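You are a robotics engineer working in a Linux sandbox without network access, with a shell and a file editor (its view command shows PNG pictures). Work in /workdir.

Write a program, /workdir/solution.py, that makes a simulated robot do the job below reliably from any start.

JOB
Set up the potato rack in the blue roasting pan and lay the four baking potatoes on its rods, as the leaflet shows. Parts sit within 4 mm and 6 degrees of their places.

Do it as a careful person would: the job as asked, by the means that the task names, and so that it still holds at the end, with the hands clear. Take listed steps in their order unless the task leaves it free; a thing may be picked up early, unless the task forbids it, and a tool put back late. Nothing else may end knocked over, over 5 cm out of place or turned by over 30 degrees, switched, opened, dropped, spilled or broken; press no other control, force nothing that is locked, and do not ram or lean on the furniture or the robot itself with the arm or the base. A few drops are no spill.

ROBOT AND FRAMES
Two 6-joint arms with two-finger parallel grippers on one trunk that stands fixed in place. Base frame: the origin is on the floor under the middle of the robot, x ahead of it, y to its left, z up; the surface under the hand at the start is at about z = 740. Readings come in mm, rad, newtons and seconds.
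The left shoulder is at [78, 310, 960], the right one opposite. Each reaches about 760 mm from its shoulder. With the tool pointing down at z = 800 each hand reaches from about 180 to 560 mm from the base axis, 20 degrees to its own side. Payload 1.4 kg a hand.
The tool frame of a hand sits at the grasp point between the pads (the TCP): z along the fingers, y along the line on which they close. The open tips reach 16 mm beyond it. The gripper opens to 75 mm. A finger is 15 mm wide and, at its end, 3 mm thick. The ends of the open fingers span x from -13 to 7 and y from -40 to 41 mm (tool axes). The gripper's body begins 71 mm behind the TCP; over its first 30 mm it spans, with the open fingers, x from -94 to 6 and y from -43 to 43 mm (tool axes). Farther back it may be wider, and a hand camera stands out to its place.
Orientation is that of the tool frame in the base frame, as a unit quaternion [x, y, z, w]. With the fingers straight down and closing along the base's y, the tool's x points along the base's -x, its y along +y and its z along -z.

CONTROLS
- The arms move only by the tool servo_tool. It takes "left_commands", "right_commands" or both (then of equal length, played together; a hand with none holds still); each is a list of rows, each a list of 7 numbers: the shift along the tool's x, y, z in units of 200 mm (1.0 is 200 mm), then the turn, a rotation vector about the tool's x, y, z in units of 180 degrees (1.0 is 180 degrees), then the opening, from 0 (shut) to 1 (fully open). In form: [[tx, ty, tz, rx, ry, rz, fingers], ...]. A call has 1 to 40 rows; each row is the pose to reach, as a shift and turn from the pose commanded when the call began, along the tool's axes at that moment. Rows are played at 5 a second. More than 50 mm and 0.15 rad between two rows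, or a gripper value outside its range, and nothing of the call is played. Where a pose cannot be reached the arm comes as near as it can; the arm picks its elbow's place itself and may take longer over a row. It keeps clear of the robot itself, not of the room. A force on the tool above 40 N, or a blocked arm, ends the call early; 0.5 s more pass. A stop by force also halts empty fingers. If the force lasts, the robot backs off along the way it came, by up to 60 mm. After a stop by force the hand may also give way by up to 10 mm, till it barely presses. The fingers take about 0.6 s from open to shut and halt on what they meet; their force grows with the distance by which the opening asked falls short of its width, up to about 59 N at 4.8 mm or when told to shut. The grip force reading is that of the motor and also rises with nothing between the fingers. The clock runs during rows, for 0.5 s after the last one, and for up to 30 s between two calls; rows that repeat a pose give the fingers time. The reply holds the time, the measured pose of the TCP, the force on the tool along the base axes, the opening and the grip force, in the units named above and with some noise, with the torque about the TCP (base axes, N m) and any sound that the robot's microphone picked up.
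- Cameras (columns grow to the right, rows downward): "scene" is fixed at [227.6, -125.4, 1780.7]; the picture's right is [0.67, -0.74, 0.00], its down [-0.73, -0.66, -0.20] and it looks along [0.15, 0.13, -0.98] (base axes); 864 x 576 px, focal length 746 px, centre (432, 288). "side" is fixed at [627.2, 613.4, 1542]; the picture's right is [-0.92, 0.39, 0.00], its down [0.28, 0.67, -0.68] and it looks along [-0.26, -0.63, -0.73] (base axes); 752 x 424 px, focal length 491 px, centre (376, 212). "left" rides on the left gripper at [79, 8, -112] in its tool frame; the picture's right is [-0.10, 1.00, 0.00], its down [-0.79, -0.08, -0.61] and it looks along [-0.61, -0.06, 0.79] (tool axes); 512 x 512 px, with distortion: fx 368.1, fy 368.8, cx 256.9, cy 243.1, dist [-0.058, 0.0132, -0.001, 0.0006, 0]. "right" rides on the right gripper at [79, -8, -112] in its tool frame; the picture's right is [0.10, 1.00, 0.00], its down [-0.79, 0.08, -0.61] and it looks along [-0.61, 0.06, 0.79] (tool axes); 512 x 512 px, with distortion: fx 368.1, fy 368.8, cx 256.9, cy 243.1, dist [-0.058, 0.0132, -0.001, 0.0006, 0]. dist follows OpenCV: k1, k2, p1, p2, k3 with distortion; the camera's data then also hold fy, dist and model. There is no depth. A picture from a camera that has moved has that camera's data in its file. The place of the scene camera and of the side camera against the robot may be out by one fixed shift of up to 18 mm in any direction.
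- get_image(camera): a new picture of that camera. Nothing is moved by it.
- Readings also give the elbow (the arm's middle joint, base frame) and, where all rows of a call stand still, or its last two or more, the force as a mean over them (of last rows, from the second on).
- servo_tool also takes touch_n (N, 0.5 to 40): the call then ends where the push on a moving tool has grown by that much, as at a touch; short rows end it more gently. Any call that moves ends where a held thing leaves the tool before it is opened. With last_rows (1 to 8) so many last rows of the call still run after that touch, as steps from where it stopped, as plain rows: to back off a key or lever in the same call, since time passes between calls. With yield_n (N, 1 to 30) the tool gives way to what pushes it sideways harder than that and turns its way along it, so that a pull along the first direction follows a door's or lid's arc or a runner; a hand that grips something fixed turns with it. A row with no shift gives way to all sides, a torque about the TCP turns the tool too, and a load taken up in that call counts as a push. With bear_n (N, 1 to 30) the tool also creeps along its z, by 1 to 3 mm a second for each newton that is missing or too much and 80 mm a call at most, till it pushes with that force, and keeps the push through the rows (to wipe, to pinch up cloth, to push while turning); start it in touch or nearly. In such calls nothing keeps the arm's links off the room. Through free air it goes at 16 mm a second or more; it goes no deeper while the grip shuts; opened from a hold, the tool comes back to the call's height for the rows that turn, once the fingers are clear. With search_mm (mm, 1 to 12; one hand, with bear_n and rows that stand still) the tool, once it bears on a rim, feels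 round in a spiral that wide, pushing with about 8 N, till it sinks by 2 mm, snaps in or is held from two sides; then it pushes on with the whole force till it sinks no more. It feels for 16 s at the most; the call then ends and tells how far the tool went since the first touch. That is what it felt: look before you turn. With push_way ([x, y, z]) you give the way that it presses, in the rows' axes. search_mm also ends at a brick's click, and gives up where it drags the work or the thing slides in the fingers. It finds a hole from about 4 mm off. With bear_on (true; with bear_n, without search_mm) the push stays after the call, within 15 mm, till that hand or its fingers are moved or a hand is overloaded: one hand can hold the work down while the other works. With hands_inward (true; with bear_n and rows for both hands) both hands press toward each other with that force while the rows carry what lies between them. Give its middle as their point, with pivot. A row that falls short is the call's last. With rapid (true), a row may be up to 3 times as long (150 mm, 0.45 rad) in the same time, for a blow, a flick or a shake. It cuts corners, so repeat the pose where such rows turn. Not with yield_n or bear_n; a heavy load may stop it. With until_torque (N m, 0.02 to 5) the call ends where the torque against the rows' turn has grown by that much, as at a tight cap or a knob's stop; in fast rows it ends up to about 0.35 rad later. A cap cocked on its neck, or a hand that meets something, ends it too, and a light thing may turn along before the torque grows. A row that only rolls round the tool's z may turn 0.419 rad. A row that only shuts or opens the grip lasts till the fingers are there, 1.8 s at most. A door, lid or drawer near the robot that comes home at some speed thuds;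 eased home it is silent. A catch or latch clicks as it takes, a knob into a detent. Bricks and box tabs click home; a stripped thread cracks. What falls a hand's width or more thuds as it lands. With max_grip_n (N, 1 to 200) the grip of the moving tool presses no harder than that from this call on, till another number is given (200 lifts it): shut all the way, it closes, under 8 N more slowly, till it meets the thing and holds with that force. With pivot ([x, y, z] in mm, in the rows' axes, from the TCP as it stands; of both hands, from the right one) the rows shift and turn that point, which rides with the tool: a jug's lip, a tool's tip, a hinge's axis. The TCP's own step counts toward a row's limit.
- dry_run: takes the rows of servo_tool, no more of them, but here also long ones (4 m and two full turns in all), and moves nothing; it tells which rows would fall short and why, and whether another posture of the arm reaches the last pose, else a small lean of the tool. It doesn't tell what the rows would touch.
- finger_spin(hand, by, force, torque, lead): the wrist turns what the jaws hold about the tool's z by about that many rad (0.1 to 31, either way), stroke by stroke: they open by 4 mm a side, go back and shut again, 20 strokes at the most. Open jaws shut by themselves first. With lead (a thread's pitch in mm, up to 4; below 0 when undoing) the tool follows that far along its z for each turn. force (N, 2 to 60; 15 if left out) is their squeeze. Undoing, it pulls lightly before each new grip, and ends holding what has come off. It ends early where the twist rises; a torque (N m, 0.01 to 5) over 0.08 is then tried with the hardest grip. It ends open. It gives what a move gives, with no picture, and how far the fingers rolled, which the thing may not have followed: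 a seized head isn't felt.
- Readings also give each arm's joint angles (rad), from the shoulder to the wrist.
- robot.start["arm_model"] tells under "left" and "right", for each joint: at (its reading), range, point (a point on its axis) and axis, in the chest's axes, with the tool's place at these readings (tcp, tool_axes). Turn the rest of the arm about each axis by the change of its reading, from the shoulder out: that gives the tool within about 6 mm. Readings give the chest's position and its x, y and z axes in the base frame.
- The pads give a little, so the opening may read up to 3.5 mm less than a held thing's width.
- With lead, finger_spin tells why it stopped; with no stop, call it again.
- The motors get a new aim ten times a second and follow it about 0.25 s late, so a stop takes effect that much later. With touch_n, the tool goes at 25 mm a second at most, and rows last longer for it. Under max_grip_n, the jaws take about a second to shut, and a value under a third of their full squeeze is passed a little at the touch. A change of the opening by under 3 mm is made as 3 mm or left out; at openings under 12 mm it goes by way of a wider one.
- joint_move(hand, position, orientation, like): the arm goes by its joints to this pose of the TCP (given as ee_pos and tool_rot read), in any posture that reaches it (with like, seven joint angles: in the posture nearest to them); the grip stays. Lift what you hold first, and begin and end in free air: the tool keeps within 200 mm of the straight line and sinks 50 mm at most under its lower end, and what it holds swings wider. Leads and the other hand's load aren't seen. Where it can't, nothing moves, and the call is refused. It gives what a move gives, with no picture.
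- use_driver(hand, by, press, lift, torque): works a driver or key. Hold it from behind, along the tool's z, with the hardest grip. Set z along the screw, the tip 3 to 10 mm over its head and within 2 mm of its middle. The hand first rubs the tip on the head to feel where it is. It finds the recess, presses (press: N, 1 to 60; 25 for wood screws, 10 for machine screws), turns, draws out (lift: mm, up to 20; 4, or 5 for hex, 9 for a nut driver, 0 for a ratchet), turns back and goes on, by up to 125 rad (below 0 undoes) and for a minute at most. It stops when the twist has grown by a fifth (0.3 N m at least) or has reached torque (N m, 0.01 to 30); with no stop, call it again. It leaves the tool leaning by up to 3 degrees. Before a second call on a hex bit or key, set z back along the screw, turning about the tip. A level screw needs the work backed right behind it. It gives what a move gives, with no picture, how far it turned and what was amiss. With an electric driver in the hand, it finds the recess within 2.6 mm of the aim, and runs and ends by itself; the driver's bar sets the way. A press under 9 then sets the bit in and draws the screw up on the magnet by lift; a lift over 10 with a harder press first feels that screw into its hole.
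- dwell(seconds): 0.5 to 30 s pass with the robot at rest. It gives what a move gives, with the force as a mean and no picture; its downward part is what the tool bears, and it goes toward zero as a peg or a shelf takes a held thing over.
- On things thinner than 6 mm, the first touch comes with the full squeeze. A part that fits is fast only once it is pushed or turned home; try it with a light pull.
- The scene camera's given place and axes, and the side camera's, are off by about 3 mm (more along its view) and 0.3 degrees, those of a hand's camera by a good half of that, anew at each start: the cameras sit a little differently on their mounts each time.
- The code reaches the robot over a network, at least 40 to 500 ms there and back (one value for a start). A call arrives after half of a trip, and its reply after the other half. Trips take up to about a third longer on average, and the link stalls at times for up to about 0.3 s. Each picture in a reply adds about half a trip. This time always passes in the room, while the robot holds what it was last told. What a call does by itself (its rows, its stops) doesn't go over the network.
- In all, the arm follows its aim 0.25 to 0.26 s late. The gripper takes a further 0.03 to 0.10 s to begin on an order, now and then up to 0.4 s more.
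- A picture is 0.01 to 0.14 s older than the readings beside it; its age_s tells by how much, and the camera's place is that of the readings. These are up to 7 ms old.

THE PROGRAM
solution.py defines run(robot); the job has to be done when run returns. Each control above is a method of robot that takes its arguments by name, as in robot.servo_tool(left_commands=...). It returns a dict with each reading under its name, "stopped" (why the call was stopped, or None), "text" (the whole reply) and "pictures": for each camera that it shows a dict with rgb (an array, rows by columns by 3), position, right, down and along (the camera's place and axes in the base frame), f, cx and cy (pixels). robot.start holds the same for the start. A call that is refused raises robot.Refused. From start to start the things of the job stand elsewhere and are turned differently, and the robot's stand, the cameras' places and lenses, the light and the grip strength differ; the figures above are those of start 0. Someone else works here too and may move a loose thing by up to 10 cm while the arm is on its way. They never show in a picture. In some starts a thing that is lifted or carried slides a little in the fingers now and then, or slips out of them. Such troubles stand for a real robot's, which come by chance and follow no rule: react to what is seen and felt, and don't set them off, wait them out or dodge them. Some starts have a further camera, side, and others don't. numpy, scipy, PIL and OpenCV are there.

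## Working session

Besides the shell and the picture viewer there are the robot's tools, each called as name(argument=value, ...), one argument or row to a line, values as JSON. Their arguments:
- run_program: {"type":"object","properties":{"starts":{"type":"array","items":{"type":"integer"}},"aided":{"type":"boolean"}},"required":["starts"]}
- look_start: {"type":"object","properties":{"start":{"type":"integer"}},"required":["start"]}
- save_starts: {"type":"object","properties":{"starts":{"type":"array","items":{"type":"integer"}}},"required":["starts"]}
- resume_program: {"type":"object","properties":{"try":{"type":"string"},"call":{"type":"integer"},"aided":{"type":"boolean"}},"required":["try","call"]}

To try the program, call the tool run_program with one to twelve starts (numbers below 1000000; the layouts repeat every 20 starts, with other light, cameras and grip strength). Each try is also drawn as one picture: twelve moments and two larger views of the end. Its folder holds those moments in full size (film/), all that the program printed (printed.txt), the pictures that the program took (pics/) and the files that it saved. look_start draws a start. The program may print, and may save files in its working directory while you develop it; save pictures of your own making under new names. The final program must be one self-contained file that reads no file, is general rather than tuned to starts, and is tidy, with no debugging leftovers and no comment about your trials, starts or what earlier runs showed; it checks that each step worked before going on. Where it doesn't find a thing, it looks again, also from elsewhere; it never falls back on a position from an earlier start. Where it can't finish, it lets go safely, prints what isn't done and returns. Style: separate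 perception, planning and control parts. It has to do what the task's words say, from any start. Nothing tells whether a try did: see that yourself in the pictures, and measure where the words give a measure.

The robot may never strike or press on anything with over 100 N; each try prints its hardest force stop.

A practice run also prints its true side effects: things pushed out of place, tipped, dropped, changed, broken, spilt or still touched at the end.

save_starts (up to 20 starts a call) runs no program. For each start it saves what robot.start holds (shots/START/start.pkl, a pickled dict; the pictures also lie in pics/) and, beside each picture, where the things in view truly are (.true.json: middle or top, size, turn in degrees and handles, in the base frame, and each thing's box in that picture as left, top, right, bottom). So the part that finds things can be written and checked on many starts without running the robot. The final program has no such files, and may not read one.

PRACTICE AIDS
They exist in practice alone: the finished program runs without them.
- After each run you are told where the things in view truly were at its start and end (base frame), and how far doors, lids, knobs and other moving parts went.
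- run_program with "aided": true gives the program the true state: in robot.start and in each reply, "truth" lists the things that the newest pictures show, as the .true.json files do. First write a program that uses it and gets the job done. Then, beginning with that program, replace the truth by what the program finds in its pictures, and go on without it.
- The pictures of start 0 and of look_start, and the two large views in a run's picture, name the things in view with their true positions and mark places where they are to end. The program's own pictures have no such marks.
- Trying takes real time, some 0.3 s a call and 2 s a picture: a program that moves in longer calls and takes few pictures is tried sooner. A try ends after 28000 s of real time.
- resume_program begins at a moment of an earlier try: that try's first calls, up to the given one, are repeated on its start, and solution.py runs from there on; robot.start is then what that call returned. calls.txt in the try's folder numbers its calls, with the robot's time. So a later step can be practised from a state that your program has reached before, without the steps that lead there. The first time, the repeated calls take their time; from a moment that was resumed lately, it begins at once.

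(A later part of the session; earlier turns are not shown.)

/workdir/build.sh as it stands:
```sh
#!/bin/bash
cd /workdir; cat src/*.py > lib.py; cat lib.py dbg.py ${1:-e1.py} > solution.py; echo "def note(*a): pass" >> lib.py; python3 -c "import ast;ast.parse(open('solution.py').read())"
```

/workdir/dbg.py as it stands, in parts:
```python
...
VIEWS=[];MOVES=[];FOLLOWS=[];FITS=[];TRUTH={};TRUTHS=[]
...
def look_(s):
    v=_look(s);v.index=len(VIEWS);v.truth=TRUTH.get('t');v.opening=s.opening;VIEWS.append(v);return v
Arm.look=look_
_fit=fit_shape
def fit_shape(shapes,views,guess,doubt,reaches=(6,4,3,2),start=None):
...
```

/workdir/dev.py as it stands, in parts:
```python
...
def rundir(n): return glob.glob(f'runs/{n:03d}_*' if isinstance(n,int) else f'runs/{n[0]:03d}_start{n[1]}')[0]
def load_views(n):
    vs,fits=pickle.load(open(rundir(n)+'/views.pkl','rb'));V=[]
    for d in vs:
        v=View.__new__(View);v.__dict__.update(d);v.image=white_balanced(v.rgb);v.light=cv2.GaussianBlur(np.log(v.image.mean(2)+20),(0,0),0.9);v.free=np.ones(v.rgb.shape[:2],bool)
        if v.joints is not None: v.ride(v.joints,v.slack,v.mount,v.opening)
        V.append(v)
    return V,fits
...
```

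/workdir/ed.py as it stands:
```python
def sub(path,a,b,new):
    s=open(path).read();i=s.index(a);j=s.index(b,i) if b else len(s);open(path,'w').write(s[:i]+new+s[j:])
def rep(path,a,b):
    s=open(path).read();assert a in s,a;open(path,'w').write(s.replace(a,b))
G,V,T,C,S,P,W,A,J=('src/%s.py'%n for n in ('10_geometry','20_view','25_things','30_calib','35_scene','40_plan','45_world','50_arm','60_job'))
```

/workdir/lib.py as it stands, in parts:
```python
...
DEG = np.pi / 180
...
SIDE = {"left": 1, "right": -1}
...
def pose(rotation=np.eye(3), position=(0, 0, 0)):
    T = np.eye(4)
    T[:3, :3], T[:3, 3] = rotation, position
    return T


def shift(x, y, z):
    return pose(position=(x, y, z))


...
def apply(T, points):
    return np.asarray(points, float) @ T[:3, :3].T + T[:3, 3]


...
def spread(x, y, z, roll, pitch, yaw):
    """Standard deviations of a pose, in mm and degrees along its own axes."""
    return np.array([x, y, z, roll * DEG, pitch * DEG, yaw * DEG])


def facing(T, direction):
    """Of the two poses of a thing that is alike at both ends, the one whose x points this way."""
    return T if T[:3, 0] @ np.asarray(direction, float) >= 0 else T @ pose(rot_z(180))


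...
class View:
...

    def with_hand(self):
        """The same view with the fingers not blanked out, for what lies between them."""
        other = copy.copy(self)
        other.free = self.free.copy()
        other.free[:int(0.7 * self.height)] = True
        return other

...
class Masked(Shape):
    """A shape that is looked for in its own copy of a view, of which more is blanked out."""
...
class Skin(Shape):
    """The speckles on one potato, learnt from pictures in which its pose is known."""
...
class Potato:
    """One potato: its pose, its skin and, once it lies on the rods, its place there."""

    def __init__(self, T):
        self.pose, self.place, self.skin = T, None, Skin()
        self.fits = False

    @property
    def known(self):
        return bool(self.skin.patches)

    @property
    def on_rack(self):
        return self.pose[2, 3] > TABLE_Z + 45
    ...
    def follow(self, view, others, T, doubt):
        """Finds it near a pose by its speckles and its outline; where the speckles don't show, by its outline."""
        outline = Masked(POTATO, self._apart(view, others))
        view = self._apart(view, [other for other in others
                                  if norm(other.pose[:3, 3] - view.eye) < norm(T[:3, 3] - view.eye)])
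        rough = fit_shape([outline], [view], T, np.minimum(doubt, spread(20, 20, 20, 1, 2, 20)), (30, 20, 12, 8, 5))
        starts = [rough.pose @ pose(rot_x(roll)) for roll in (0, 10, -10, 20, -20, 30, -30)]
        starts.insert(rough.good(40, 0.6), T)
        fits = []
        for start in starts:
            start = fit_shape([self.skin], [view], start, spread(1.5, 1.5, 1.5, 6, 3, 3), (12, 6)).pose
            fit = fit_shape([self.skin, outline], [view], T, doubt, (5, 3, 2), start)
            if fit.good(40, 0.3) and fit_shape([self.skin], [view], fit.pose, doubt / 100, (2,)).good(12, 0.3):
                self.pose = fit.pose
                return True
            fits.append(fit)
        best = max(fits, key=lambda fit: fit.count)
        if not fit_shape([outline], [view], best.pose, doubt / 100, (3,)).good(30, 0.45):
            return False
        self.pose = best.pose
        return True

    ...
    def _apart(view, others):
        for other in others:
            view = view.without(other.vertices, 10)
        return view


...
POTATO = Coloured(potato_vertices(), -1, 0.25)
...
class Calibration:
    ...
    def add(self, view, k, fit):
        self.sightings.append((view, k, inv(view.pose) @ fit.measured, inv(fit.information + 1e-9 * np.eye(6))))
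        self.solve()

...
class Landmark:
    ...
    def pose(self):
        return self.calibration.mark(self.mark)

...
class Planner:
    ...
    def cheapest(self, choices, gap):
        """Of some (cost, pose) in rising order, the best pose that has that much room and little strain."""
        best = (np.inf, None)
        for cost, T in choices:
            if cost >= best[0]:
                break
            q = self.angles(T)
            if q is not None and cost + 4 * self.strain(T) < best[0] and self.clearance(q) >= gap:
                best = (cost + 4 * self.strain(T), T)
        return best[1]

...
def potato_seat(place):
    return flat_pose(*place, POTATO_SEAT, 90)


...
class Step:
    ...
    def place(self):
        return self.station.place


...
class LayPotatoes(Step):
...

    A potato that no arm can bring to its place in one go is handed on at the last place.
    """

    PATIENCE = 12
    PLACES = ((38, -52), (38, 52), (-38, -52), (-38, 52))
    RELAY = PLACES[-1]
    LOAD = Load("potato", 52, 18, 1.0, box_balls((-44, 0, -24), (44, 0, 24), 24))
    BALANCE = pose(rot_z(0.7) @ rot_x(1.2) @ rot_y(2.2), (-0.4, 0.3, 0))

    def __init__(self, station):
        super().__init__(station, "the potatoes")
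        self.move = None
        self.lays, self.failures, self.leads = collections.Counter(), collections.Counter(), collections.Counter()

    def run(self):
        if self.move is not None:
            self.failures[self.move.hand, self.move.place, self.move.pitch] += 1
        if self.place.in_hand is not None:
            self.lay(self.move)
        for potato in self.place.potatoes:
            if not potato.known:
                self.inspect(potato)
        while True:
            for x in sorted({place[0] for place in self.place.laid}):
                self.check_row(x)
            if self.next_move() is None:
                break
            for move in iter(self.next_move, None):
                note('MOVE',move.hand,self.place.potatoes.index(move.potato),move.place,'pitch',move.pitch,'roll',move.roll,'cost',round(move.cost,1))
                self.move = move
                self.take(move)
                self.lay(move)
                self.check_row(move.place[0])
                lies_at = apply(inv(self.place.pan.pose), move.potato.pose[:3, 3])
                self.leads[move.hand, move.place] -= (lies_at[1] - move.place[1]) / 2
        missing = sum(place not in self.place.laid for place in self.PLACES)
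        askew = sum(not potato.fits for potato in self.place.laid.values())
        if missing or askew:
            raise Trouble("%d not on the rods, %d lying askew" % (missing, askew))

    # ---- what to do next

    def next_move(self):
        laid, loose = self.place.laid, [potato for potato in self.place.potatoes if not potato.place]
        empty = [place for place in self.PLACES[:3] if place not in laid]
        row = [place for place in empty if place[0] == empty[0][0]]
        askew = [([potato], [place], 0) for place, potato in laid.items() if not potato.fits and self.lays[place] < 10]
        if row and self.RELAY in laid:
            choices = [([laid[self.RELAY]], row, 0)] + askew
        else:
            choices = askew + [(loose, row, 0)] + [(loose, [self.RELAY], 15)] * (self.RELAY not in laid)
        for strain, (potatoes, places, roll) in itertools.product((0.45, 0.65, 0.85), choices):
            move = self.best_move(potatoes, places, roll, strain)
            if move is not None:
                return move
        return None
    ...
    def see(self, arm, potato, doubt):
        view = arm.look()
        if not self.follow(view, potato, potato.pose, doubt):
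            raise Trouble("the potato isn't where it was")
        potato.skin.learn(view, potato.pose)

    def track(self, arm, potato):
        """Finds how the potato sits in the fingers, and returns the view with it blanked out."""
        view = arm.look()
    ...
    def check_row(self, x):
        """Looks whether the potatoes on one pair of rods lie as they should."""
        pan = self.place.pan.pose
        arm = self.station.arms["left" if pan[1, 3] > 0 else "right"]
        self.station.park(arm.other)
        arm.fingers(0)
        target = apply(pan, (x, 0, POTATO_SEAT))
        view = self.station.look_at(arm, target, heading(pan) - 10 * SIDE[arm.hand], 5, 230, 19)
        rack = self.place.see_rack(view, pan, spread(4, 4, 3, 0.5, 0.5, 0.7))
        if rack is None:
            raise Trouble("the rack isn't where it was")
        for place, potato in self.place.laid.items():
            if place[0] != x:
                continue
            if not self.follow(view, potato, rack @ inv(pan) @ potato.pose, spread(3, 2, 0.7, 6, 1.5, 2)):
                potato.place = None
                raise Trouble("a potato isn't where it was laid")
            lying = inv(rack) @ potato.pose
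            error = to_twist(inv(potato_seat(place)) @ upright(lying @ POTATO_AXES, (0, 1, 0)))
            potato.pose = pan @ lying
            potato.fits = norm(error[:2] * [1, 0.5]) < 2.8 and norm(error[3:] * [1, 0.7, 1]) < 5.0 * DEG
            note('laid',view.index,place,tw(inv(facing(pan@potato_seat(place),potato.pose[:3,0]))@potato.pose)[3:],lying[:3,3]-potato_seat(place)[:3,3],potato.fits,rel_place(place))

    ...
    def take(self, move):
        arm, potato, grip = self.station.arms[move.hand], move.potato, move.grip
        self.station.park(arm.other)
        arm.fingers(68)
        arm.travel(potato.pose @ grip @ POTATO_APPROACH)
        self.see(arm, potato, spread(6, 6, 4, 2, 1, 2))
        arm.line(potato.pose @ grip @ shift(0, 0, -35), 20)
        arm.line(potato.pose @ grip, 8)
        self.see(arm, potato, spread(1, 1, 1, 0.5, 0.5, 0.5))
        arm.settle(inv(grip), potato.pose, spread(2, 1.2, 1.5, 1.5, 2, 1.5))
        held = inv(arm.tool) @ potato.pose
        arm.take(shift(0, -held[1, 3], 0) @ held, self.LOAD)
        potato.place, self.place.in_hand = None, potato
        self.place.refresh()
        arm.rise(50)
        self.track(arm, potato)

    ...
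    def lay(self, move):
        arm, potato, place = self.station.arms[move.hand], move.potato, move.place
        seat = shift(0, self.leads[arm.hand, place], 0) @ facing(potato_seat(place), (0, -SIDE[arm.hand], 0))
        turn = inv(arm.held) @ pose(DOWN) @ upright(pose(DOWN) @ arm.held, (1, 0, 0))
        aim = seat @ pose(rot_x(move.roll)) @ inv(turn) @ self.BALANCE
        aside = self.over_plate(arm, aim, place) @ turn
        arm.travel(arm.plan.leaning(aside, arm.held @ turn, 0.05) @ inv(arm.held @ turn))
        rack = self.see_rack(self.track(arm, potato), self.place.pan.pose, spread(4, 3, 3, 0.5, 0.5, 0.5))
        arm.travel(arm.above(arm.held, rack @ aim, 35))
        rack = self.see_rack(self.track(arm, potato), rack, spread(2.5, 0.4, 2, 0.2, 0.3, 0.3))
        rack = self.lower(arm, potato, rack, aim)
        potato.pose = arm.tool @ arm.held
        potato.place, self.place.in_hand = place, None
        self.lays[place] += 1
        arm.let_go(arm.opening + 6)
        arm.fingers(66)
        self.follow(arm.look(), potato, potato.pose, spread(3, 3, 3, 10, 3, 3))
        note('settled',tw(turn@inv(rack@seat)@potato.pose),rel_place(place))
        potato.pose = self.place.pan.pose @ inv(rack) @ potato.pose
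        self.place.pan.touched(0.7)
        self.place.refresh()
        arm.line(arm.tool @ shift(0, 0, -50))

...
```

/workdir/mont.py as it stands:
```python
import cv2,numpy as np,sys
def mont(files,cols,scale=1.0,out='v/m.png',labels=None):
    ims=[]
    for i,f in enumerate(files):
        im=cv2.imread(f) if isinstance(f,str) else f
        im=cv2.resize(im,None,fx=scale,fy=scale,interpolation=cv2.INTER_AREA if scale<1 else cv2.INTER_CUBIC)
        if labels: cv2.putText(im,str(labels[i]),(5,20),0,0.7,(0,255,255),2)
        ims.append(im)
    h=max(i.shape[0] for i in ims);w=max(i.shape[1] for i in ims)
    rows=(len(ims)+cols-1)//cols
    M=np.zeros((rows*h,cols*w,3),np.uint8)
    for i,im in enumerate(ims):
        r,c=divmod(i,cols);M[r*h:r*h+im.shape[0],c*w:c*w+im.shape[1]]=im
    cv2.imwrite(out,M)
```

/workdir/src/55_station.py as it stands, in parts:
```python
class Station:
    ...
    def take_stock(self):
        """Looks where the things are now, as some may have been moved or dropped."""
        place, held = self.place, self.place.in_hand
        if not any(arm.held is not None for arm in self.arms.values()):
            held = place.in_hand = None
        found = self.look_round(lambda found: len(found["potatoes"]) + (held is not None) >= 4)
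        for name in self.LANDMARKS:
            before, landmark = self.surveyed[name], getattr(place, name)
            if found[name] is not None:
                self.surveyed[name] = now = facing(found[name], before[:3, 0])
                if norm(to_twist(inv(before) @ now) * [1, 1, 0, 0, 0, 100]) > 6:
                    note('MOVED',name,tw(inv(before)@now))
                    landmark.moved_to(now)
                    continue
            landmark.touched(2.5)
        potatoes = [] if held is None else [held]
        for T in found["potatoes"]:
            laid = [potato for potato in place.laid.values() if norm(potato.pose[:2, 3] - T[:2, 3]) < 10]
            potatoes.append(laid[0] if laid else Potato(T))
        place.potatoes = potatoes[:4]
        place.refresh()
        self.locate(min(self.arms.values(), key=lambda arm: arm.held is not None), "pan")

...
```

```bash
cd /workdir && python3 - <<'E'
from ed import *
# close-up skin
rep(T,'''        self.pose, self.place, self.skin = T, None, Skin()
        self.fits = False
''','''        self.pose, self.place, self.fits = T, None, False
        self.skin, self.close_up = Skin(), None
''')
rep(T,'''    """One potato: its pose, its skin and, once it lies on the rods, its place there."""
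''','''    """One potato: its pose, its skin and, once it lies on the rods, its place there.

    While a hand has it, `close_up` is its skin as that hand sees it.
    """
''')
rep(T,'''        outline = Masked(POTATO, self._apart(view, others))
        view =''','''        skin, outline = self.close_up or self.skin, Masked(POTATO, self._apart(view, others))
        view =''')
rep(T,"start = fit_shape([self.skin], [view]","start = fit_shape([skin], [view]")
rep(T,"fit = fit_shape([self.skin, outline]","fit = fit_shape([skin, outline]")
rep(T,"fit_shape([self.skin], [view], fit.pose","fit_shape([skin], [view], fit.pose")
rep(J,'''        potato.skin.learn(view, potato.pose)

''','''        potato.skin.learn(view, potato.pose)
        return view

''')
rep(J,'''        self.see(arm, potato, spread(1, 1, 1, 0.5, 0.5, 0.5))
''','''        view = self.see(arm, potato, spread(1, 1, 1, 0.5, 0.5, 0.5))
        close_up = Skin()
        close_up.learn(view, potato.pose)
''')
rep(J,"potato.place, self.place.in_hand = None, potato","potato.place, potato.fits, potato.close_up, self.place.in_hand = None, False, close_up, potato")
rep(J,'''        potato.pose = self.place.pan.pose @ inv(rack) @ potato.pose
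''','''        potato.pose, potato.close_up = self.place.pan.pose @ inv(rack) @ potato.pose, None
''')
rep(J,"(-0.4, 0.3, 0))","(-0.4, -0.2, 0))")
rep(J,'''            potato.fits = norm(error[:2] * [1, 0.5]) < 2.8 and norm(error[3:] * [1, 0.7, 1]) < 5.0 * DEG
''','''            distance, angle = (6.0, 5.5) if potato.fits else (2.8, 5.0)
            potato.fits = norm(error[:2] * [1, 0.5]) < distance and norm(error[3:] * [1, 0.7, 1]) < angle * DEG
''')
rep(J,'''        """Looks whether the potatoes on one pair of rods lie as they should."""''','''        """Looks whether the potatoes on one pair of rods lie as they should, or still do."""''')
rep(J,'''                lies_at = apply(inv(self.place.pan.pose), move.potato.pose[:3, 3])
                self.leads[move.hand, move.place] -= (lies_at[1] - move.place[1]) / 2
''','''                self.learn(move)
''')
rep(J,'''    # ---- what to do next
''','''    # ---- what to do next

    def learn(self, move):
        """Notes how to lead the aim, along the rods and across them, if this potato has to be laid here again."""
        lying = inv(self.place.pan.pose) @ move.potato.pose
        roll = np.arcsin(lying[2, 1]) / DEG - 1 if move.roll == 0 else 0
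        self.leads[move.hand, move.place, move.potato] -= [(lying[1, 3] - move.place[1]) / 2, np.clip(roll / 6, -0.5, 0.5)]
''')
rep(J,'''        self.lays, self.failures, self.leads = collections.Counter(), collections.Counter(), collections.Counter()
''','''        self.lays, self.failures = collections.Counter(), collections.Counter()
        self.leads = collections.defaultdict(lambda: np.zeros(2))
''')
rep(J,'''        seat = shift(0, self.leads[arm.hand, place], 0) @ facing(potato_seat(place), (0, -SIDE[arm.hand], 0))
''','''        along, across = np.clip(self.leads[arm.hand, place, potato], [-4, -1.2], [4, 1.2])
        seat = shift(0, along, 0) @ facing(potato_seat(place), (0, -SIDE[arm.hand], 0))
''')
rep(J,"@ inv(turn) @ self.BALANCE","@ inv(turn) @ self.BALANCE @ shift(0, across, 0)")
rep(A,'''            best = (np.inf, None)
            for used''','''            error, best = error - np.clip(error, -0.25, 0.25), (np.inf, None)
            for used''')
rep(C,"self.sightings.append((view, k, inv(view.pose)","self.sightings.append((view.bare(), k, inv(view.pose)")
rep(V,'''    def with_hand(self):''','''    def bare(self):
        """The same view without its picture, for keeping."""
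        other = copy.copy(self)
        other.rgb = other.image = other.light = other.free = None
        return other

    def with_hand(self):''')
rep('dbg.py',"VIEWS.append(v);return v","VIEWS.append(v)\n    if len(VIEWS)>5: w=VIEWS[-6];w.image=w.light=w.free=None;w.rgb=cv2.imencode('.png',w.rgb)[1]\n    return v")
rep('dev.py',"v.__dict__.update(d);","v.__dict__.update(d);v.rgb=v.rgb if v.rgb.ndim==3 else cv2.imdecode(v.rgb,1);")
rep('src/55_station.py',"            held = place.in_hand = None\n","            held = place.in_hand = None\n")
E
./build.sh; grep -n "sightings" src/*; rm -rf runs/00[2-9]_* runs/01[0-9]_*/pics runs/02[0-3]_*/pics; du -sh runs
```

```text
src/30_calib.py:8:    """Where the hands and cameras truly are, worked out from sightings of things on the table.
src/30_calib.py:26:        self.sightings = []
src/30_calib.py:80:        self.sightings.append((view.bare(), k, inv(view.pose) @ fit.measured, inv(fit.information + 1e-9 * np.eye(6))))
src/30_calib.py:88:            for view, k, seen, covariance in self.sightings:
5.0G	runs
```

run_program(
  starts=[11,53,45,50,52,54,55,56,57,58],
  aided=true,
)

```text
start 11: the program ran to its end; ended at 604 s after 405 calls; force stops 0; side effects: none; picture: runs/027_start11/film.png
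truly, at the start (base frame, mm): roasting pan middle [570.0, -53.0, 754.0], turned -85.0 degrees; notched plate middle [393.0, 1.0, 772.0], turned -92.0 degrees; notched plate middle [441.0, -1.0, 772.0], turned -92.0 degrees; rack rod middle [477.0, -235.0, 762.0], turned -3.0 degrees; rack rod middle [476.0, -268.0, 762.0], turned -3.0 degrees; rack rod middle [474.0, -301.0, 762.0], turned -3.0 degrees; rack rod middle [473.0, -334.0, 762.0], turned -3.0 degrees; baking potato middle [484.0, 140.0, 760.0], turned -6.0 degrees; baking potato middle [486.0, 238.0, 760.0], turned 175.0 degrees; baking potato middle [611.0, 150.0, 760.0], turned -178.0 degrees; baking potato middle [610.0, 228.0, 760.0], turned 7.0 degrees; spacer sleeve middle [430.0, -530.0, 761.0], turned -90.0 degrees; spacer sleeve middle [430.0, -600.0, 761.0], turned -90.0 degrees; ricing disc middle [530.0, -500.0, 761.0], turned -90.0 degrees; disc rest middle [530.0, -500.0, 750.0], turned -90.0 degrees; press plunger middle [530.0, -600.0, 797.0], turned -90.0 degrees
truly, at the end (base frame, mm): roasting pan middle [570.0, -53.0, 754.0], turned -85.0 degrees; notched plate middle [559.0, 57.0, 770.0], turned 5.0 degrees; notched plate middle [579.0, -162.0, 770.0], turned -175.0 degrees; rack rod middle [549.0, -53.0, 788.0], turned 95.0 degrees; rack rod middle [514.0, -57.0, 788.0], turned 95.0 degrees; rack rod middle [624.0, -47.0, 788.0], turned 95.0 degrees; rack rod middle [590.0, -50.0, 788.0], turned 95.0 degrees; baking potato middle [603.0, 5.0, 808.0], turned 97.0 degrees; baking potato middle [613.0, -101.0, 808.0], turned 97.0 degrees; baking potato middle [536.0, -108.0, 808.0], turned 96.0 degrees; baking potato middle [526.0, -3.0, 808.0], turned -83.0 degrees; spacer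 sleeve middle [430.0, -530.0, 761.0], turned -90.0 degrees; spacer sleeve middle [430.0, -600.0, 761.0], turned -90.0 degrees; ricing disc middle [530.0, -500.0, 761.0], turned -90.0 degrees; rod rest middle [475.0, -285.0, 751.0], turned -93.0 degrees; disc rest middle [530.0, -500.0, 750.0], turned -90.0 degrees
The job is done.
FINAL 1,0,0/2/2 0,3,0/2/2 -1,0,0/1/4 -2,2,0/2/1

start 53: the program ran to its end; ended at 584 s after 301 calls; force stops 0; side effects: none; picture: runs/027_start53/film.png
truly, at the start (base frame, mm): roasting pan middle [528.0, -70.0, 754.0], turned -90.0 degrees; notched plate middle [336.0, -31.0, 772.0], turned -102.0 degrees; notched plate middle [383.0, -42.0, 772.0], turned -102.0 degrees; rack rod middle [472.0, -279.0, 762.0], turned -23.0 degrees; rack rod middle [460.0, -310.0, 762.0], turned -23.0 degrees; rack rod middle [447.0, -340.0, 762.0], turned -23.0 degrees; rack rod middle [434.0, -371.0, 762.0], turned -23.0 degrees; baking potato middle [434.0, 140.0, 760.0], turned -6.0 degrees; baking potato middle [436.0, 238.0, 760.0], turned 175.0 degrees; baking potato middle [561.0, 150.0, 760.0], turned -178.0 degrees; baking potato middle [560.0, 228.0, 760.0], turned 7.0 degrees; plate holder middle [360.0, -37.0, 749.0], turned -102.0 degrees; rod rest middle [453.0, -326.0, 751.0], turned -113.0 degrees; ricing disc middle [480.0, -500.0, 761.0], turned -90.0 degrees; rack leaflet middle [738.0, -66.0, 873.0], turned -90.0 degrees; disc rest middle [480.0, -500.0, 750.0], turned -90.0 degrees
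truly, at the end (base frame, mm): roasting pan middle [528.0, -70.0, 754.0], turned -90.0 degrees; notched plate middle [528.0, 40.0, 770.0], turned 0.0 degrees; notched plate middle [527.0, -180.0, 770.0], turned -180.0 degrees; rack rod middle [506.0, -69.0, 788.0], turned 90.0 degrees; rack rod middle [472.0, -70.0, 788.0], turned 90.0 degrees; rack rod middle [582.0, -70.0, 788.0], turned 90.0 degrees; rack rod middle [548.0, -69.0, 788.0], turned 90.0 degrees; baking potato middle [566.0, -15.0, 808.0], turned 92.0 degrees; baking potato middle [565.0, -122.0, 809.0], turned 92.0 degrees; baking potato middle [490.0, -123.0, 808.0], turned 92.0 degrees; baking potato middle [490.0, -20.0, 809.0], turned -88.0 degrees; spacer sleeve middle [380.0, -530.0, 761.0], turned -90.0 degrees; spacer sleeve middle [380.0, -600.0, 761.0], turned -90.0 degrees; ricing disc middle [480.0, -500.0, 761.0], turned -90.0 degrees; disc rest middle [480.0, -500.0, 750.0], turned -90.0 degrees; rod rest middle [453.0, -326.0, 751.0], turned -113.0 degrees
The job is done.
FINAL -1,0,1/2/3 0,3,0/2/1 0,-1,0/2/2 0,-2,1/2/4

start 45: the program ran to its end; ended at 732 s after 411 calls; force stops 0; side effects: none; picture: runs/027_start45/film.png
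truly, at the start (base frame, mm): roasting pan middle [585.0, -50.0, 754.0], turned -90.0 degrees; notched plate middle [370.0, -16.0, 772.0], turned -89.0 degrees; notched plate middle [418.0, -16.0, 772.0], turned -89.0 degrees; rack rod middle [490.0, -261.0, 762.0], turned -2.0 degrees; rack rod middle [489.0, -294.0, 762.0], turned -2.0 degrees; rack rod middle [487.0, -327.0, 762.0], turned -2.0 degrees; rack rod middle [486.0, -360.0, 762.0], turned -2.0 degrees; baking potato middle [484.0, 140.0, 760.0], turned -6.0 degrees; baking potato middle [486.0, 238.0, 760.0], turned 175.0 degrees; baking potato middle [611.0, 150.0, 760.0], turned -178.0 degrees; baking potato middle [610.0, 228.0, 760.0], turned 7.0 degrees; spacer sleeve middle [430.0, -530.0, 761.0], turned -90.0 degrees; spacer sleeve middle [430.0, -600.0, 761.0], turned -90.0 degrees; ricing disc middle [530.0, -500.0, 761.0], turned -90.0 degrees; disc rest middle [530.0, -500.0, 750.0], turned -90.0 degrees; rod rest middle [488.0, -311.0, 751.0], turned -92.0 degrees
truly, at the end (base frame, mm): roasting pan middle [585.0, -50.0, 754.0], turned -90.0 degrees; notched plate middle [584.0, 60.0, 770.0], turned 0.0 degrees; notched plate middle [584.0, -160.0, 770.0], turned 180.0 degrees; rack rod middle [563.0, -50.0, 788.0], turned 90.0 degrees; rack rod middle [528.0, -50.0, 788.0], turned 90.0 degrees; rack rod middle [640.0, -50.0, 788.0], turned 90.0 degrees; rack rod middle [604.0, -51.0, 788.0], turned 90.0 degrees; baking potato middle [624.0, 1.0, 808.0], turned 91.0 degrees; baking potato middle [546.0, -101.0, 808.0], turned 93.0 degrees; baking potato middle [623.0, -105.0, 808.0], turned 94.0 degrees; baking potato middle [545.0, 1.0, 808.0], turned -88.0 degrees; spacer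 sleeve middle [430.0, -530.0, 761.0], turned -90.0 degrees; spacer sleeve middle [430.0, -600.0, 761.0], turned -90.0 degrees; rod rest middle [488.0, -311.0, 751.0], turned -92.0 degrees; ricing disc middle [530.0, -500.0, 761.0], turned -90.0 degrees; disc rest middle [530.0, -500.0, 750.0], turned -90.0 degrees
Trouble with the potatoes: the potato isn't where the fingers took it
The job is done.
FINAL 0,-3,0/4/1 1,-1,0/1/3 -1,1,0/3/2 -2,-1,0/2/2

start 50: the program ran to its end; ended at 640 s after 381 calls; force stops 0; side effects: none; picture: runs/027_start50/film.png
truly, at the start (base frame, mm): roasting pan middle [585.0, -100.0, 754.0], turned -90.0 degrees; notched plate middle [394.0, -168.0, 772.0], turned -102.0 degrees; notched plate middle [441.0, -179.0, 772.0], turned -102.0 degrees; rack rod middle [510.0, -318.0, 762.0], turned 10.0 degrees; rack rod middle [515.0, -351.0, 762.0], turned 10.0 degrees; rack rod middle [521.0, -383.0, 762.0], turned 10.0 degrees; rack rod middle [527.0, -416.0, 762.0], turned 10.0 degrees; baking potato middle [484.0, 90.0, 760.0], turned -6.0 degrees; baking potato middle [486.0, 188.0, 760.0], turned 175.0 degrees; baking potato middle [611.0, 100.0, 760.0], turned -178.0 degrees; baking potato middle [610.0, 178.0, 760.0], turned 7.0 degrees; spacer sleeve middle [430.0, -580.0, 761.0], turned -90.0 degrees; spacer sleeve middle [430.0, -650.0, 761.0], turned -90.0 degrees; ricing disc middle [530.0, -550.0, 761.0], turned -90.0 degrees; press plunger middle [530.0, -650.0, 797.0], turned -90.0 degrees; disc rest middle [530.0, -550.0, 750.0], turned -90.0 degrees
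truly, at the end (base frame, mm): roasting pan middle [585.0, -100.0, 754.0], turned -90.0 degrees; notched plate middle [584.0, 10.0, 770.0], turned 0.0 degrees; notched plate middle [584.0, -210.0, 770.0], turned 180.0 degrees; rack rod middle [564.0, -100.0, 788.0], turned 90.0 degrees; rack rod middle [528.0, -99.0, 788.0], turned 90.0 degrees; rack rod middle [640.0, -99.0, 788.0], turned 90.0 degrees; rack rod middle [605.0, -100.0, 788.0], turned 90.0 degrees; baking potato middle [623.0, -50.0, 808.0], turned 91.0 degrees; baking potato middle [623.0, -152.0, 808.0], turned 92.0 degrees; baking potato middle [546.0, -152.0, 808.0], turned 92.0 degrees; baking potato middle [547.0, -49.0, 808.0], turned -87.0 degrees; spacer sleeve middle [430.0, -580.0, 761.0], turned -90.0 degrees; spacer sleeve middle [430.0, -650.0, 761.0], turned -90.0 degrees; rod rest middle [518.0, -368.0, 751.0], turned -80.0 degrees; ricing disc middle [530.0, -550.0, 761.0], turned -90.0 degrees; disc rest middle [530.0, -550.0, 750.0], turned -90.0 degrees
The job is done.
FINAL 0,0,0/2/1 0,-2,0/1/2 -1,0,0/2/3 0,-1,0/3/3

start 52: the program ran to its end; ended at 627 s after 394 calls; force stops 0; side effects: none; picture: runs/027_start52/film.png
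truly, at the start (base frame, mm): roasting pan middle [576.0, -63.0, 754.0], turned -90.0 degrees; notched plate middle [397.0, -96.0, 772.0], turned -97.0 degrees; notched plate middle [444.0, -102.0, 772.0], turned -97.0 degrees; rack rod middle [540.0, -285.0, 762.0], turned -18.0 degrees; rack rod middle [529.0, -317.0, 762.0], turned -18.0 degrees; rack rod middle [519.0, -348.0, 762.0], turned -18.0 degrees; rack rod middle [509.0, -379.0, 762.0], turned -18.0 degrees; baking potato middle [484.0, 140.0, 760.0], turned -6.0 degrees; baking potato middle [486.0, 238.0, 760.0], turned 175.0 degrees; baking potato middle [611.0, 150.0, 760.0], turned -178.0 degrees; baking potato middle [610.0, 228.0, 760.0], turned 7.0 degrees; spacer sleeve middle [430.0, -530.0, 761.0], turned -90.0 degrees; spacer sleeve middle [430.0, -600.0, 761.0], turned -90.0 degrees; ricing disc middle [530.0, -500.0, 761.0], turned -90.0 degrees; disc rest middle [530.0, -500.0, 750.0], turned -90.0 degrees; press plunger middle [530.0, -600.0, 797.0], turned -90.0 degrees
truly, at the end (base frame, mm): roasting pan middle [576.0, -63.0, 754.0], turned -90.0 degrees; notched plate middle [574.0, 47.0, 770.0], turned 0.0 degrees; notched plate middle [576.0, -173.0, 770.0], turned -179.0 degrees; rack rod middle [554.0, -63.0, 788.0], turned 90.0 degrees; rack rod middle [519.0, -63.0, 788.0], turned 90.0 degrees; rack rod middle [630.0, -63.0, 788.0], turned 90.0 degrees; rack rod middle [595.0, -63.0, 788.0], turned 90.0 degrees; baking potato middle [614.0, -116.0, 808.0], turned 92.0 degrees; baking potato middle [612.0, -9.0, 808.0], turned 94.0 degrees; baking potato middle [537.0, -115.0, 808.0], turned 92.0 degrees; baking potato middle [535.0, -11.0, 808.0], turned -89.0 degrees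; spacer sleeve middle [430.0, -530.0, 761.0], turned -90.0 degrees; spacer sleeve middle [430.0, -600.0, 761.0], turned -90.0 degrees; ricing disc middle [530.0, -500.0, 761.0], turned -90.0 degrees; disc rest middle [530.0, -500.0, 750.0], turned -90.0 degrees; rod rest middle [523.0, -334.0, 751.0], turned -108.0 degrees
The job is done.
FINAL 0,-1,0/2/2 -2,2,0/4/2 -1,0,0/2/3 -3,0,0/1/2

start 54: the program ran to its end; ended at 139 s after 69 calls; force stops 0; side effects: none; picture: runs/027_start54/film.png
truly, at the start (base frame, mm): roasting pan middle [585.0, -50.0, 754.0], turned -90.0 degrees; notched plate middle [400.0, -26.0, 772.0], turned -77.0 degrees; notched plate middle [447.0, -15.0, 772.0], turned -77.0 degrees; rack rod middle [502.0, -282.0, 762.0], turned 18.0 degrees; rack rod middle [512.0, -313.0, 762.0], turned 18.0 degrees; rack rod middle [523.0, -344.0, 762.0], turned 18.0 degrees; rack rod middle [533.0, -376.0, 762.0], turned 18.0 degrees; baking potato middle [484.0, 140.0, 760.0], turned -6.0 degrees; baking potato middle [486.0, 238.0, 760.0], turned 175.0 degrees; baking potato middle [611.0, 150.0, 760.0], turned -178.0 degrees; baking potato middle [610.0, 228.0, 760.0], turned 7.0 degrees; spacer sleeve middle [430.0, -530.0, 761.0], turned -90.0 degrees; spacer sleeve middle [430.0, -600.0, 761.0], turned -90.0 degrees; ricing disc middle [530.0, -500.0, 761.0], turned -90.0 degrees; disc rest middle [530.0, -500.0, 750.0], turned -90.0 degrees; press plunger middle [530.0, -600.0, 797.0], turned -90.0 degrees
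truly, at the end (base frame, mm): roasting pan middle [585.0, -50.0, 754.0], turned -90.0 degrees; notched plate middle [400.0, -26.0, 772.0], turned -77.0 degrees; notched plate middle [469.0, -16.0, 766.0], turned -78.0 degrees; rack rod middle [502.0, -282.0, 762.0], turned 18.0 degrees; rack rod middle [512.0, -313.0, 762.0], turned 18.0 degrees; rack rod middle [523.0, -344.0, 762.0], turned 18.0 degrees; rack rod middle [533.0, -376.0, 762.0], turned 18.0 degrees; baking potato middle [484.0, 140.0, 760.0], turned -6.0 degrees; baking potato middle [486.0, 238.0, 760.0], turned 175.0 degrees; baking potato middle [611.0, 150.0, 760.0], turned -178.0 degrees; baking potato middle [610.0, 228.0, 760.0], turned 7.0 degrees; spacer sleeve middle [430.0, -530.0, 761.0], turned -90.0 degrees; spacer sleeve middle [430.0, -600.0, 761.0], turned -90.0 degrees; ricing disc middle [530.0, -500.0, 761.0], turned -90.0 degrees; disc rest middle [530.0, -500.0, 750.0], turned -90.0 degrees; rod rest middle [518.0, -329.0, 751.0], turned -72.0 degrees
  !! 29 stopped in row 6 (right hand): the held thing left the tool; the commanded pose is now the measured one []
Trouble with the right plate: the move ended early: stopped in row 6 (right hand): the held thing left the tool; the commanded pose is now the measured one
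Trouble with the right plate: the holder isn't where it was
Trouble with the right plate: the holder isn't where it was
Trouble with the right plate: the holder isn't where it was
Trouble with the right plate: the holder isn't where it was
Not done: the right plate, the left plate, rod 1, rod 2, rod 3, rod 4, the potatoes.
FINAL -12,252,-48/-88/13 -12,148,-48/-88/13 -63,242,-48/84/13 -63,138,-48/84/13

start 55: the program ran to its end; ended at 1015 s after 644 calls; force stops 0; side effects: none; picture: runs/027_start55/film.png
truly, at the start (base frame, mm): roasting pan middle [526.0, -19.0, 754.0], turned -89.0 degrees; notched plate middle [336.0, -50.0, 772.0], turned -102.0 degrees; notched plate middle [383.0, -60.0, 772.0], turned -102.0 degrees; rack rod middle [475.0, -200.0, 762.0], turned 2.0 degrees; rack rod middle [476.0, -233.0, 762.0], turned 2.0 degrees; rack rod middle [477.0, -266.0, 762.0], turned 2.0 degrees; rack rod middle [478.0, -299.0, 762.0], turned 2.0 degrees; baking potato middle [434.0, 190.0, 760.0], turned -6.0 degrees; baking potato middle [436.0, 288.0, 760.0], turned 175.0 degrees; baking potato middle [561.0, 200.0, 760.0], turned -178.0 degrees; baking potato middle [560.0, 278.0, 760.0], turned 7.0 degrees; spacer sleeve middle [380.0, -480.0, 761.0], turned -90.0 degrees; spacer sleeve middle [380.0, -550.0, 761.0], turned -90.0 degrees; plate holder middle [360.0, -55.0, 749.0], turned -102.0 degrees; ricing disc middle [480.0, -450.0, 761.0], turned -90.0 degrees; disc rest middle [480.0, -450.0, 750.0], turned -90.0 degrees
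truly, at the end (base frame, mm): roasting pan middle [526.0, -19.0, 754.0], turned -89.0 degrees; notched plate middle [523.0, 91.0, 770.0], turned 1.0 degrees; notched plate middle [527.0, -129.0, 770.0], turned -179.0 degrees; rack rod middle [505.0, -18.0, 788.0], turned 91.0 degrees; rack rod middle [470.0, -20.0, 788.0], turned 91.0 degrees; rack rod middle [581.0, -17.0, 788.0], turned 91.0 degrees; rack rod middle [546.0, -19.0, 788.0], turned 91.0 degrees; baking potato middle [488.0, -71.0, 808.0], turned -86.0 degrees; baking potato middle [564.0, 32.0, 808.0], turned 93.0 degrees; baking potato middle [565.0, -70.0, 808.0], turned 93.0 degrees; baking potato middle [487.0, 32.0, 808.0], turned -87.0 degrees; spacer sleeve middle [380.0, -480.0, 761.0], turned -90.0 degrees; spacer sleeve middle [380.0, -550.0, 761.0], turned -90.0 degrees; ricing disc middle [480.0, -450.0, 761.0], turned -90.0 degrees; disc rest middle [480.0, -450.0, 750.0], turned -90.0 degrees; press plunger middle [480.0, -550.0, 797.0], turned -90.0 degrees
Trouble with the potatoes: the potato doesn't come down between the rods
The job is done.
FINAL 0,0,0/2/1 1,-2,0/2/3 -1,1,0/3/1 0,0,0/2/4

start 56: the program ran to its end; ended at 637 s after 396 calls; force stops 0; side effects: none; picture: runs/027_start56/film.png
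truly, at the start (base frame, mm): roasting pan middle [518.0, -1.0, 754.0], turned -89.0 degrees; notched plate middle [333.0, -48.0, 772.0], turned -91.0 degrees; notched plate middle [381.0, -49.0, 772.0], turned -91.0 degrees; rack rod middle [485.0, -233.0, 762.0], turned 1.0 degrees; rack rod middle [485.0, -266.0, 762.0], turned 1.0 degrees; rack rod middle [486.0, -299.0, 762.0], turned 1.0 degrees; rack rod middle [487.0, -332.0, 762.0], turned 1.0 degrees; baking potato middle [434.0, 190.0, 760.0], turned -6.0 degrees; baking potato middle [436.0, 288.0, 760.0], turned 175.0 degrees; baking potato middle [561.0, 200.0, 760.0], turned -178.0 degrees; baking potato middle [560.0, 278.0, 760.0], turned 7.0 degrees; plate holder middle [357.0, -48.0, 749.0], turned -91.0 degrees; rod rest middle [486.0, -283.0, 751.0], turned -89.0 degrees; spacer sleeve middle [380.0, -480.0, 761.0], turned -90.0 degrees; ricing disc middle [480.0, -450.0, 761.0], turned -90.0 degrees; disc rest middle [480.0, -450.0, 750.0], turned -90.0 degrees
truly, at the end (base frame, mm): roasting pan middle [518.0, -1.0, 754.0], turned -89.0 degrees; notched plate middle [515.0, 109.0, 770.0], turned 1.0 degrees; notched plate middle [519.0, -111.0, 770.0], turned -179.0 degrees; rack rod middle [496.0, -1.0, 788.0], turned 91.0 degrees; rack rod middle [462.0, -1.0, 788.0], turned 91.0 degrees; rack rod middle [573.0, 1.0, 788.0], turned 91.0 degrees; rack rod middle [538.0, 0.0, 788.0], turned 91.0 degrees; baking potato middle [478.0, 50.0, 808.0], turned -87.0 degrees; baking potato middle [558.0, -54.0, 808.0], turned 93.0 degrees; baking potato middle [556.0, 50.0, 808.0], turned 92.0 degrees; baking potato middle [480.0, -52.0, 808.0], turned -87.0 degrees; spacer sleeve middle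 [380.0, -480.0, 761.0], turned -90.0 degrees; spacer sleeve middle [380.0, -550.0, 761.0], turned -90.0 degrees; ricing disc middle [480.0, -450.0, 761.0], turned -90.0 degrees; disc rest middle [480.0, -450.0, 750.0], turned -90.0 degrees; press plunger middle [480.0, -550.0, 797.0], turned -90.0 degrees
The job is done.
FINAL 1,-2,0/2/3 1,-2,0/1/2 -1,2,0/2/4 -1,0,0/2/3

start 57: the program ran to its end; ended at 623 s after 359 calls; force stops 0; side effects: none; picture: runs/027_start57/film.png
truly, at the start (base frame, mm): roasting pan middle [523.0, -54.0, 754.0], turned -94.0 degrees; notched plate middle [327.0, -115.0, 772.0], turned -94.0 degrees; notched plate middle [375.0, -118.0, 772.0], turned -94.0 degrees; rack rod middle [445.0, -268.0, 762.0], turned -17.0 degrees; rack rod middle [436.0, -299.0, 762.0], turned -17.0 degrees; rack rod middle [426.0, -331.0, 762.0], turned -17.0 degrees; rack rod middle [416.0, -362.0, 762.0], turned -17.0 degrees; baking potato middle [434.0, 140.0, 760.0], turned -6.0 degrees; baking potato middle [436.0, 238.0, 760.0], turned 175.0 degrees; baking potato middle [561.0, 150.0, 760.0], turned -178.0 degrees; baking potato middle [560.0, 228.0, 760.0], turned 7.0 degrees; plate holder middle [351.0, -116.0, 749.0], turned -94.0 degrees; rod rest middle [431.0, -316.0, 751.0], turned -107.0 degrees; spacer sleeve middle [380.0, -530.0, 761.0], turned -90.0 degrees; ricing disc middle [480.0, -500.0, 761.0], turned -90.0 degrees; disc rest middle [480.0, -500.0, 750.0], turned -90.0 degrees
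truly, at the end (base frame, mm): roasting pan middle [523.0, -54.0, 754.0], turned -94.0 degrees; notched plate middle [530.0, 56.0, 770.0], turned -4.0 degrees; notched plate middle [514.0, -164.0, 770.0], turned 176.0 degrees; rack rod middle [501.0, -51.0, 788.0], turned 86.0 degrees; rack rod middle [466.0, -50.0, 788.0], turned 86.0 degrees; rack rod middle [577.0, -56.0, 788.0], turned 86.0 degrees; rack rod middle [542.0, -54.0, 788.0], turned 86.0 degrees; baking potato middle [564.0, -4.0, 808.0], turned 87.0 degrees; baking potato middle [481.0, -105.0, 808.0], turned 88.0 degrees; baking potato middle [556.0, -109.0, 808.0], turned 87.0 degrees; baking potato middle [487.0, 0.0, 808.0], turned -92.0 degrees; spacer sleeve middle [380.0, -530.0, 761.0], turned -90.0 degrees; spacer sleeve middle [380.0, -600.0, 761.0], turned -90.0 degrees; ricing disc middle [480.0, -500.0, 761.0], turned -90.0 degrees; rod rest middle [431.0, -316.0, 751.0], turned -107.0 degrees; disc rest middle [480.0, -500.0, 750.0], turned -90.0 degrees
The job is done.
FINAL -1,-1,0/1/3 -1,1,0/1/2 0,-2,0/2/2 -2,-1,0/2/3

start 58: the program ran to its end; ended at 668 s after 423 calls; force stops 0; side effects: none; picture: runs/027_start58/film.png
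truly, at the start (base frame, mm): roasting pan middle [584.0, -7.0, 754.0], turned -90.0 degrees; notched plate middle [382.0, -47.0, 772.0], turned -95.0 degrees; notched plate middle [429.0, -50.0, 772.0], turned -95.0 degrees; rack rod middle [476.0, -184.0, 762.0], turned 2.0 degrees; rack rod middle [476.0, -217.0, 762.0], turned 2.0 degrees; rack rod middle [477.0, -250.0, 762.0], turned 2.0 degrees; rack rod middle [478.0, -283.0, 762.0], turned 2.0 degrees; baking potato middle [484.0, 190.0, 760.0], turned -6.0 degrees; baking potato middle [486.0, 288.0, 760.0], turned 175.0 degrees; baking potato middle [611.0, 200.0, 760.0], turned -178.0 degrees; baking potato middle [610.0, 278.0, 760.0], turned 7.0 degrees; spacer sleeve middle [430.0, -480.0, 761.0], turned -90.0 degrees; spacer sleeve middle [430.0, -550.0, 761.0], turned -90.0 degrees; ricing disc middle [530.0, -450.0, 761.0], turned -90.0 degrees; disc rest middle [530.0, -450.0, 750.0], turned -90.0 degrees; press plunger middle [530.0, -550.0, 797.0], turned -90.0 degrees
truly, at the end (base frame, mm): roasting pan middle [584.0, -7.0, 754.0], turned -90.0 degrees; notched plate middle [583.0, 103.0, 770.0], turned 0.0 degrees; notched plate middle [584.0, -118.0, 770.0], turned -180.0 degrees; rack rod middle [562.0, -8.0, 788.0], turned 91.0 degrees; rack rod middle [528.0, -7.0, 788.0], turned 90.0 degrees; rack rod middle [639.0, -8.0, 788.0], turned 90.0 degrees; rack rod middle [604.0, -9.0, 788.0], turned 90.0 degrees; baking potato middle [545.0, -60.0, 808.0], turned -87.0 degrees; baking potato middle [621.0, 45.0, 808.0], turned 94.0 degrees; baking potato middle [622.0, -62.0, 808.0], turned 92.0 degrees; baking potato middle [544.0, 45.0, 808.0], turned -87.0 degrees; spacer sleeve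 middle [430.0, -480.0, 761.0], turned -90.0 degrees; spacer sleeve middle [430.0, -550.0, 761.0], turned -90.0 degrees; ricing disc middle [530.0, -450.0, 761.0], turned -90.0 degrees; disc rest middle [530.0, -450.0, 750.0], turned -90.0 degrees; press plunger middle [530.0, -550.0, 797.0], turned -90.0 degrees
The job is done.
FINAL 0,-3,0/2/2 -1,0,0/4/3 -1,-1,0/3/3 -2,0,0/3/2
```

```bash
cd /workdir && python3 - <<'E'
from dev import *
M,F=pickle.load(open(rundir((27,54))+'/moves.pkl','rb'))
for n,kw,r in M:
    if 24<=n<=30:
        print(n,len(kw['right_commands']),{k:v for k,v in kw.items() if 'commands' not in k},r['time'],r['right_ee_pos'],'F',r['right_contact_force'],'w',r['right_gripper_width'],'g',r['right_grip_force'],r['stopped'])
        if n==29: print(r['text'][:900]);print(np.array(kw['right_commands'])*[200,200,200,180,180,180,1])
V,_=load_views((27,54));print(len(V))
E
ls runs/027_start54/pics | tail -22 | grep png; grep -v "^   fit" runs/027_start54/log.txt | cut -c1-160 | tail -8
```

```text
24 2 {} 43.2 [288.7, -431.2, 962.9] F [0.0, 0.1, 0.2] w 30.0 g 0.1 None
25 19 {} 47.6 [458.2, -43.9, 842.4] F [-2.5, -1.2, 0.4] w 30.0 g 0.0 None
27 6 {} 49.7 [453.5, -40.5, 785.0] F [-0.6, -0.4, 1.0] w 30.0 g 0.0 None
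28 2 {'max_grip_n': 200} 50.7 [454.4, -41.5, 784.5] F [-0.6, -0.7, -0.1] w 4.4 g 51.9 None
29 6 {} 52.5 [455.4, -43.2, 835.4] F [-1.0, -0.2, -1.6] w 0.0 g 39.9 stopped in row 6 (right hand): the held thing left the tool; the commanded pose is now the measured one
time: 52.5
left_ee_pos: [261.1, 434.8, 969.7]
left_tool_rot: [-0.003, 0.999, -0.003, -0.042]
left_contact_force: [0.3, 0.7, 0.9]
left_ft_torque: [0.01, -0.02, 0.01]
left_gripper_width: 0.0
left_grip_force: 37.9
left_joint angles: [-0.483, 0.099, 0.0, 1.778, 1.339, 1.604, -0.476]
left_elbow: [101.1, 320.9, 1223.0]
right_ee_pos: [455.4, -43.2, 835.4]
right_tool_rot: [0.773, -0.607, -0.129, -0.131]
right_contact_force: [-1.0, -0.2, -1.6]
right_ft_torque: [0.01, -0.05, 0.01]
right_gripper_width: 0.0
right_grip_force: 39.9
right_joint angles: [0.543, 0.77, 0.0, 1.323, 0.887, 1.236, -1.239]
right_elbow: [233.9, -195.0, 1150.2]
right joints allow a turn about the tool's z of: [3.316, -0.698]
chest position: [-0.1, 0.1, 959.9]
chest axes: [[1.0, 0.0, 0.0], [0.0, 1.0, 0.0], [0.0, 0.0, 1.0]]
stopped in row 6 (right hand): the held thing left the tool; the commanded pose is now the measured one
[[ -8.22  -6.62 -19.83   1.41  -0.44  -0.49   0.  ]
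 [-11.74  -6.66 -29.25   1.41  -0.44  -0.49   0.  ]
 [-15.25  -6.69 -38.66   1.41  -0.44  -0.49   0.  ]
 [-18.76  -6.71 -48.07   1.41  -0.44  -0.49   0.  ]
 [-22.26  -6.74 -57.47   1.41  -0.44  -0.49   0.  ]
 [-22.26  -6.74 -57.47   1.41  -0.44  -0.49   0.  ]]
13
027_right.png
033_right.png
044_scene.png
048_right.png
054_scene.png
058_right.png
064_scene.png
068_right.png
074_scene.png
078_right.png
086_scene.png
chi [2.31 2.55 1.17 1.77 1.07 0.85 2.29 2.85 2.58 0.95] pan [589.23 -67.75 738.81   0.     0.    -1.62] [([585.0, -50.0, 754.0], -90.0, 0)]
  !! 29 stopped in row 6 (right hand): the held thing left the tool; the commanded pose is now the measured one []
TROUBLE the right plate the move ended early: stopped in row 6 (right hand): the held thing left the tool; the commanded pose is now the measured one 9
TROUBLE the right plate the holder isn't where it was 10
TROUBLE the right plate the holder isn't where it was 11
TROUBLE the right plate the holder isn't where it was 12
TROUBLE the right plate the holder isn't where it was 13
FINAL -12,252,-48/-88/13 -12,148,-48/-88/13 -63,242,-48/84/13 -63,138,-48/84/13
```

```bash
cd /workdir && python3 - <<'E'
from dev import *
V,_=load_views((27,54))
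f=sorted(glob.glob('runs/027_start54/pics/*scene.png'))
s=cv2.imread(f[-1]);s=cv2.resize(s[100:400,200:500],(512,512),interpolation=cv2.INTER_CUBIC)
mont([V[8].rgb[:,:,::-1].copy(),V[10].rgb[:,:,::-1].copy(),s],3,1.0,'v/a.png',[8,10,'scene'])
E
```

```text
(no output)
```

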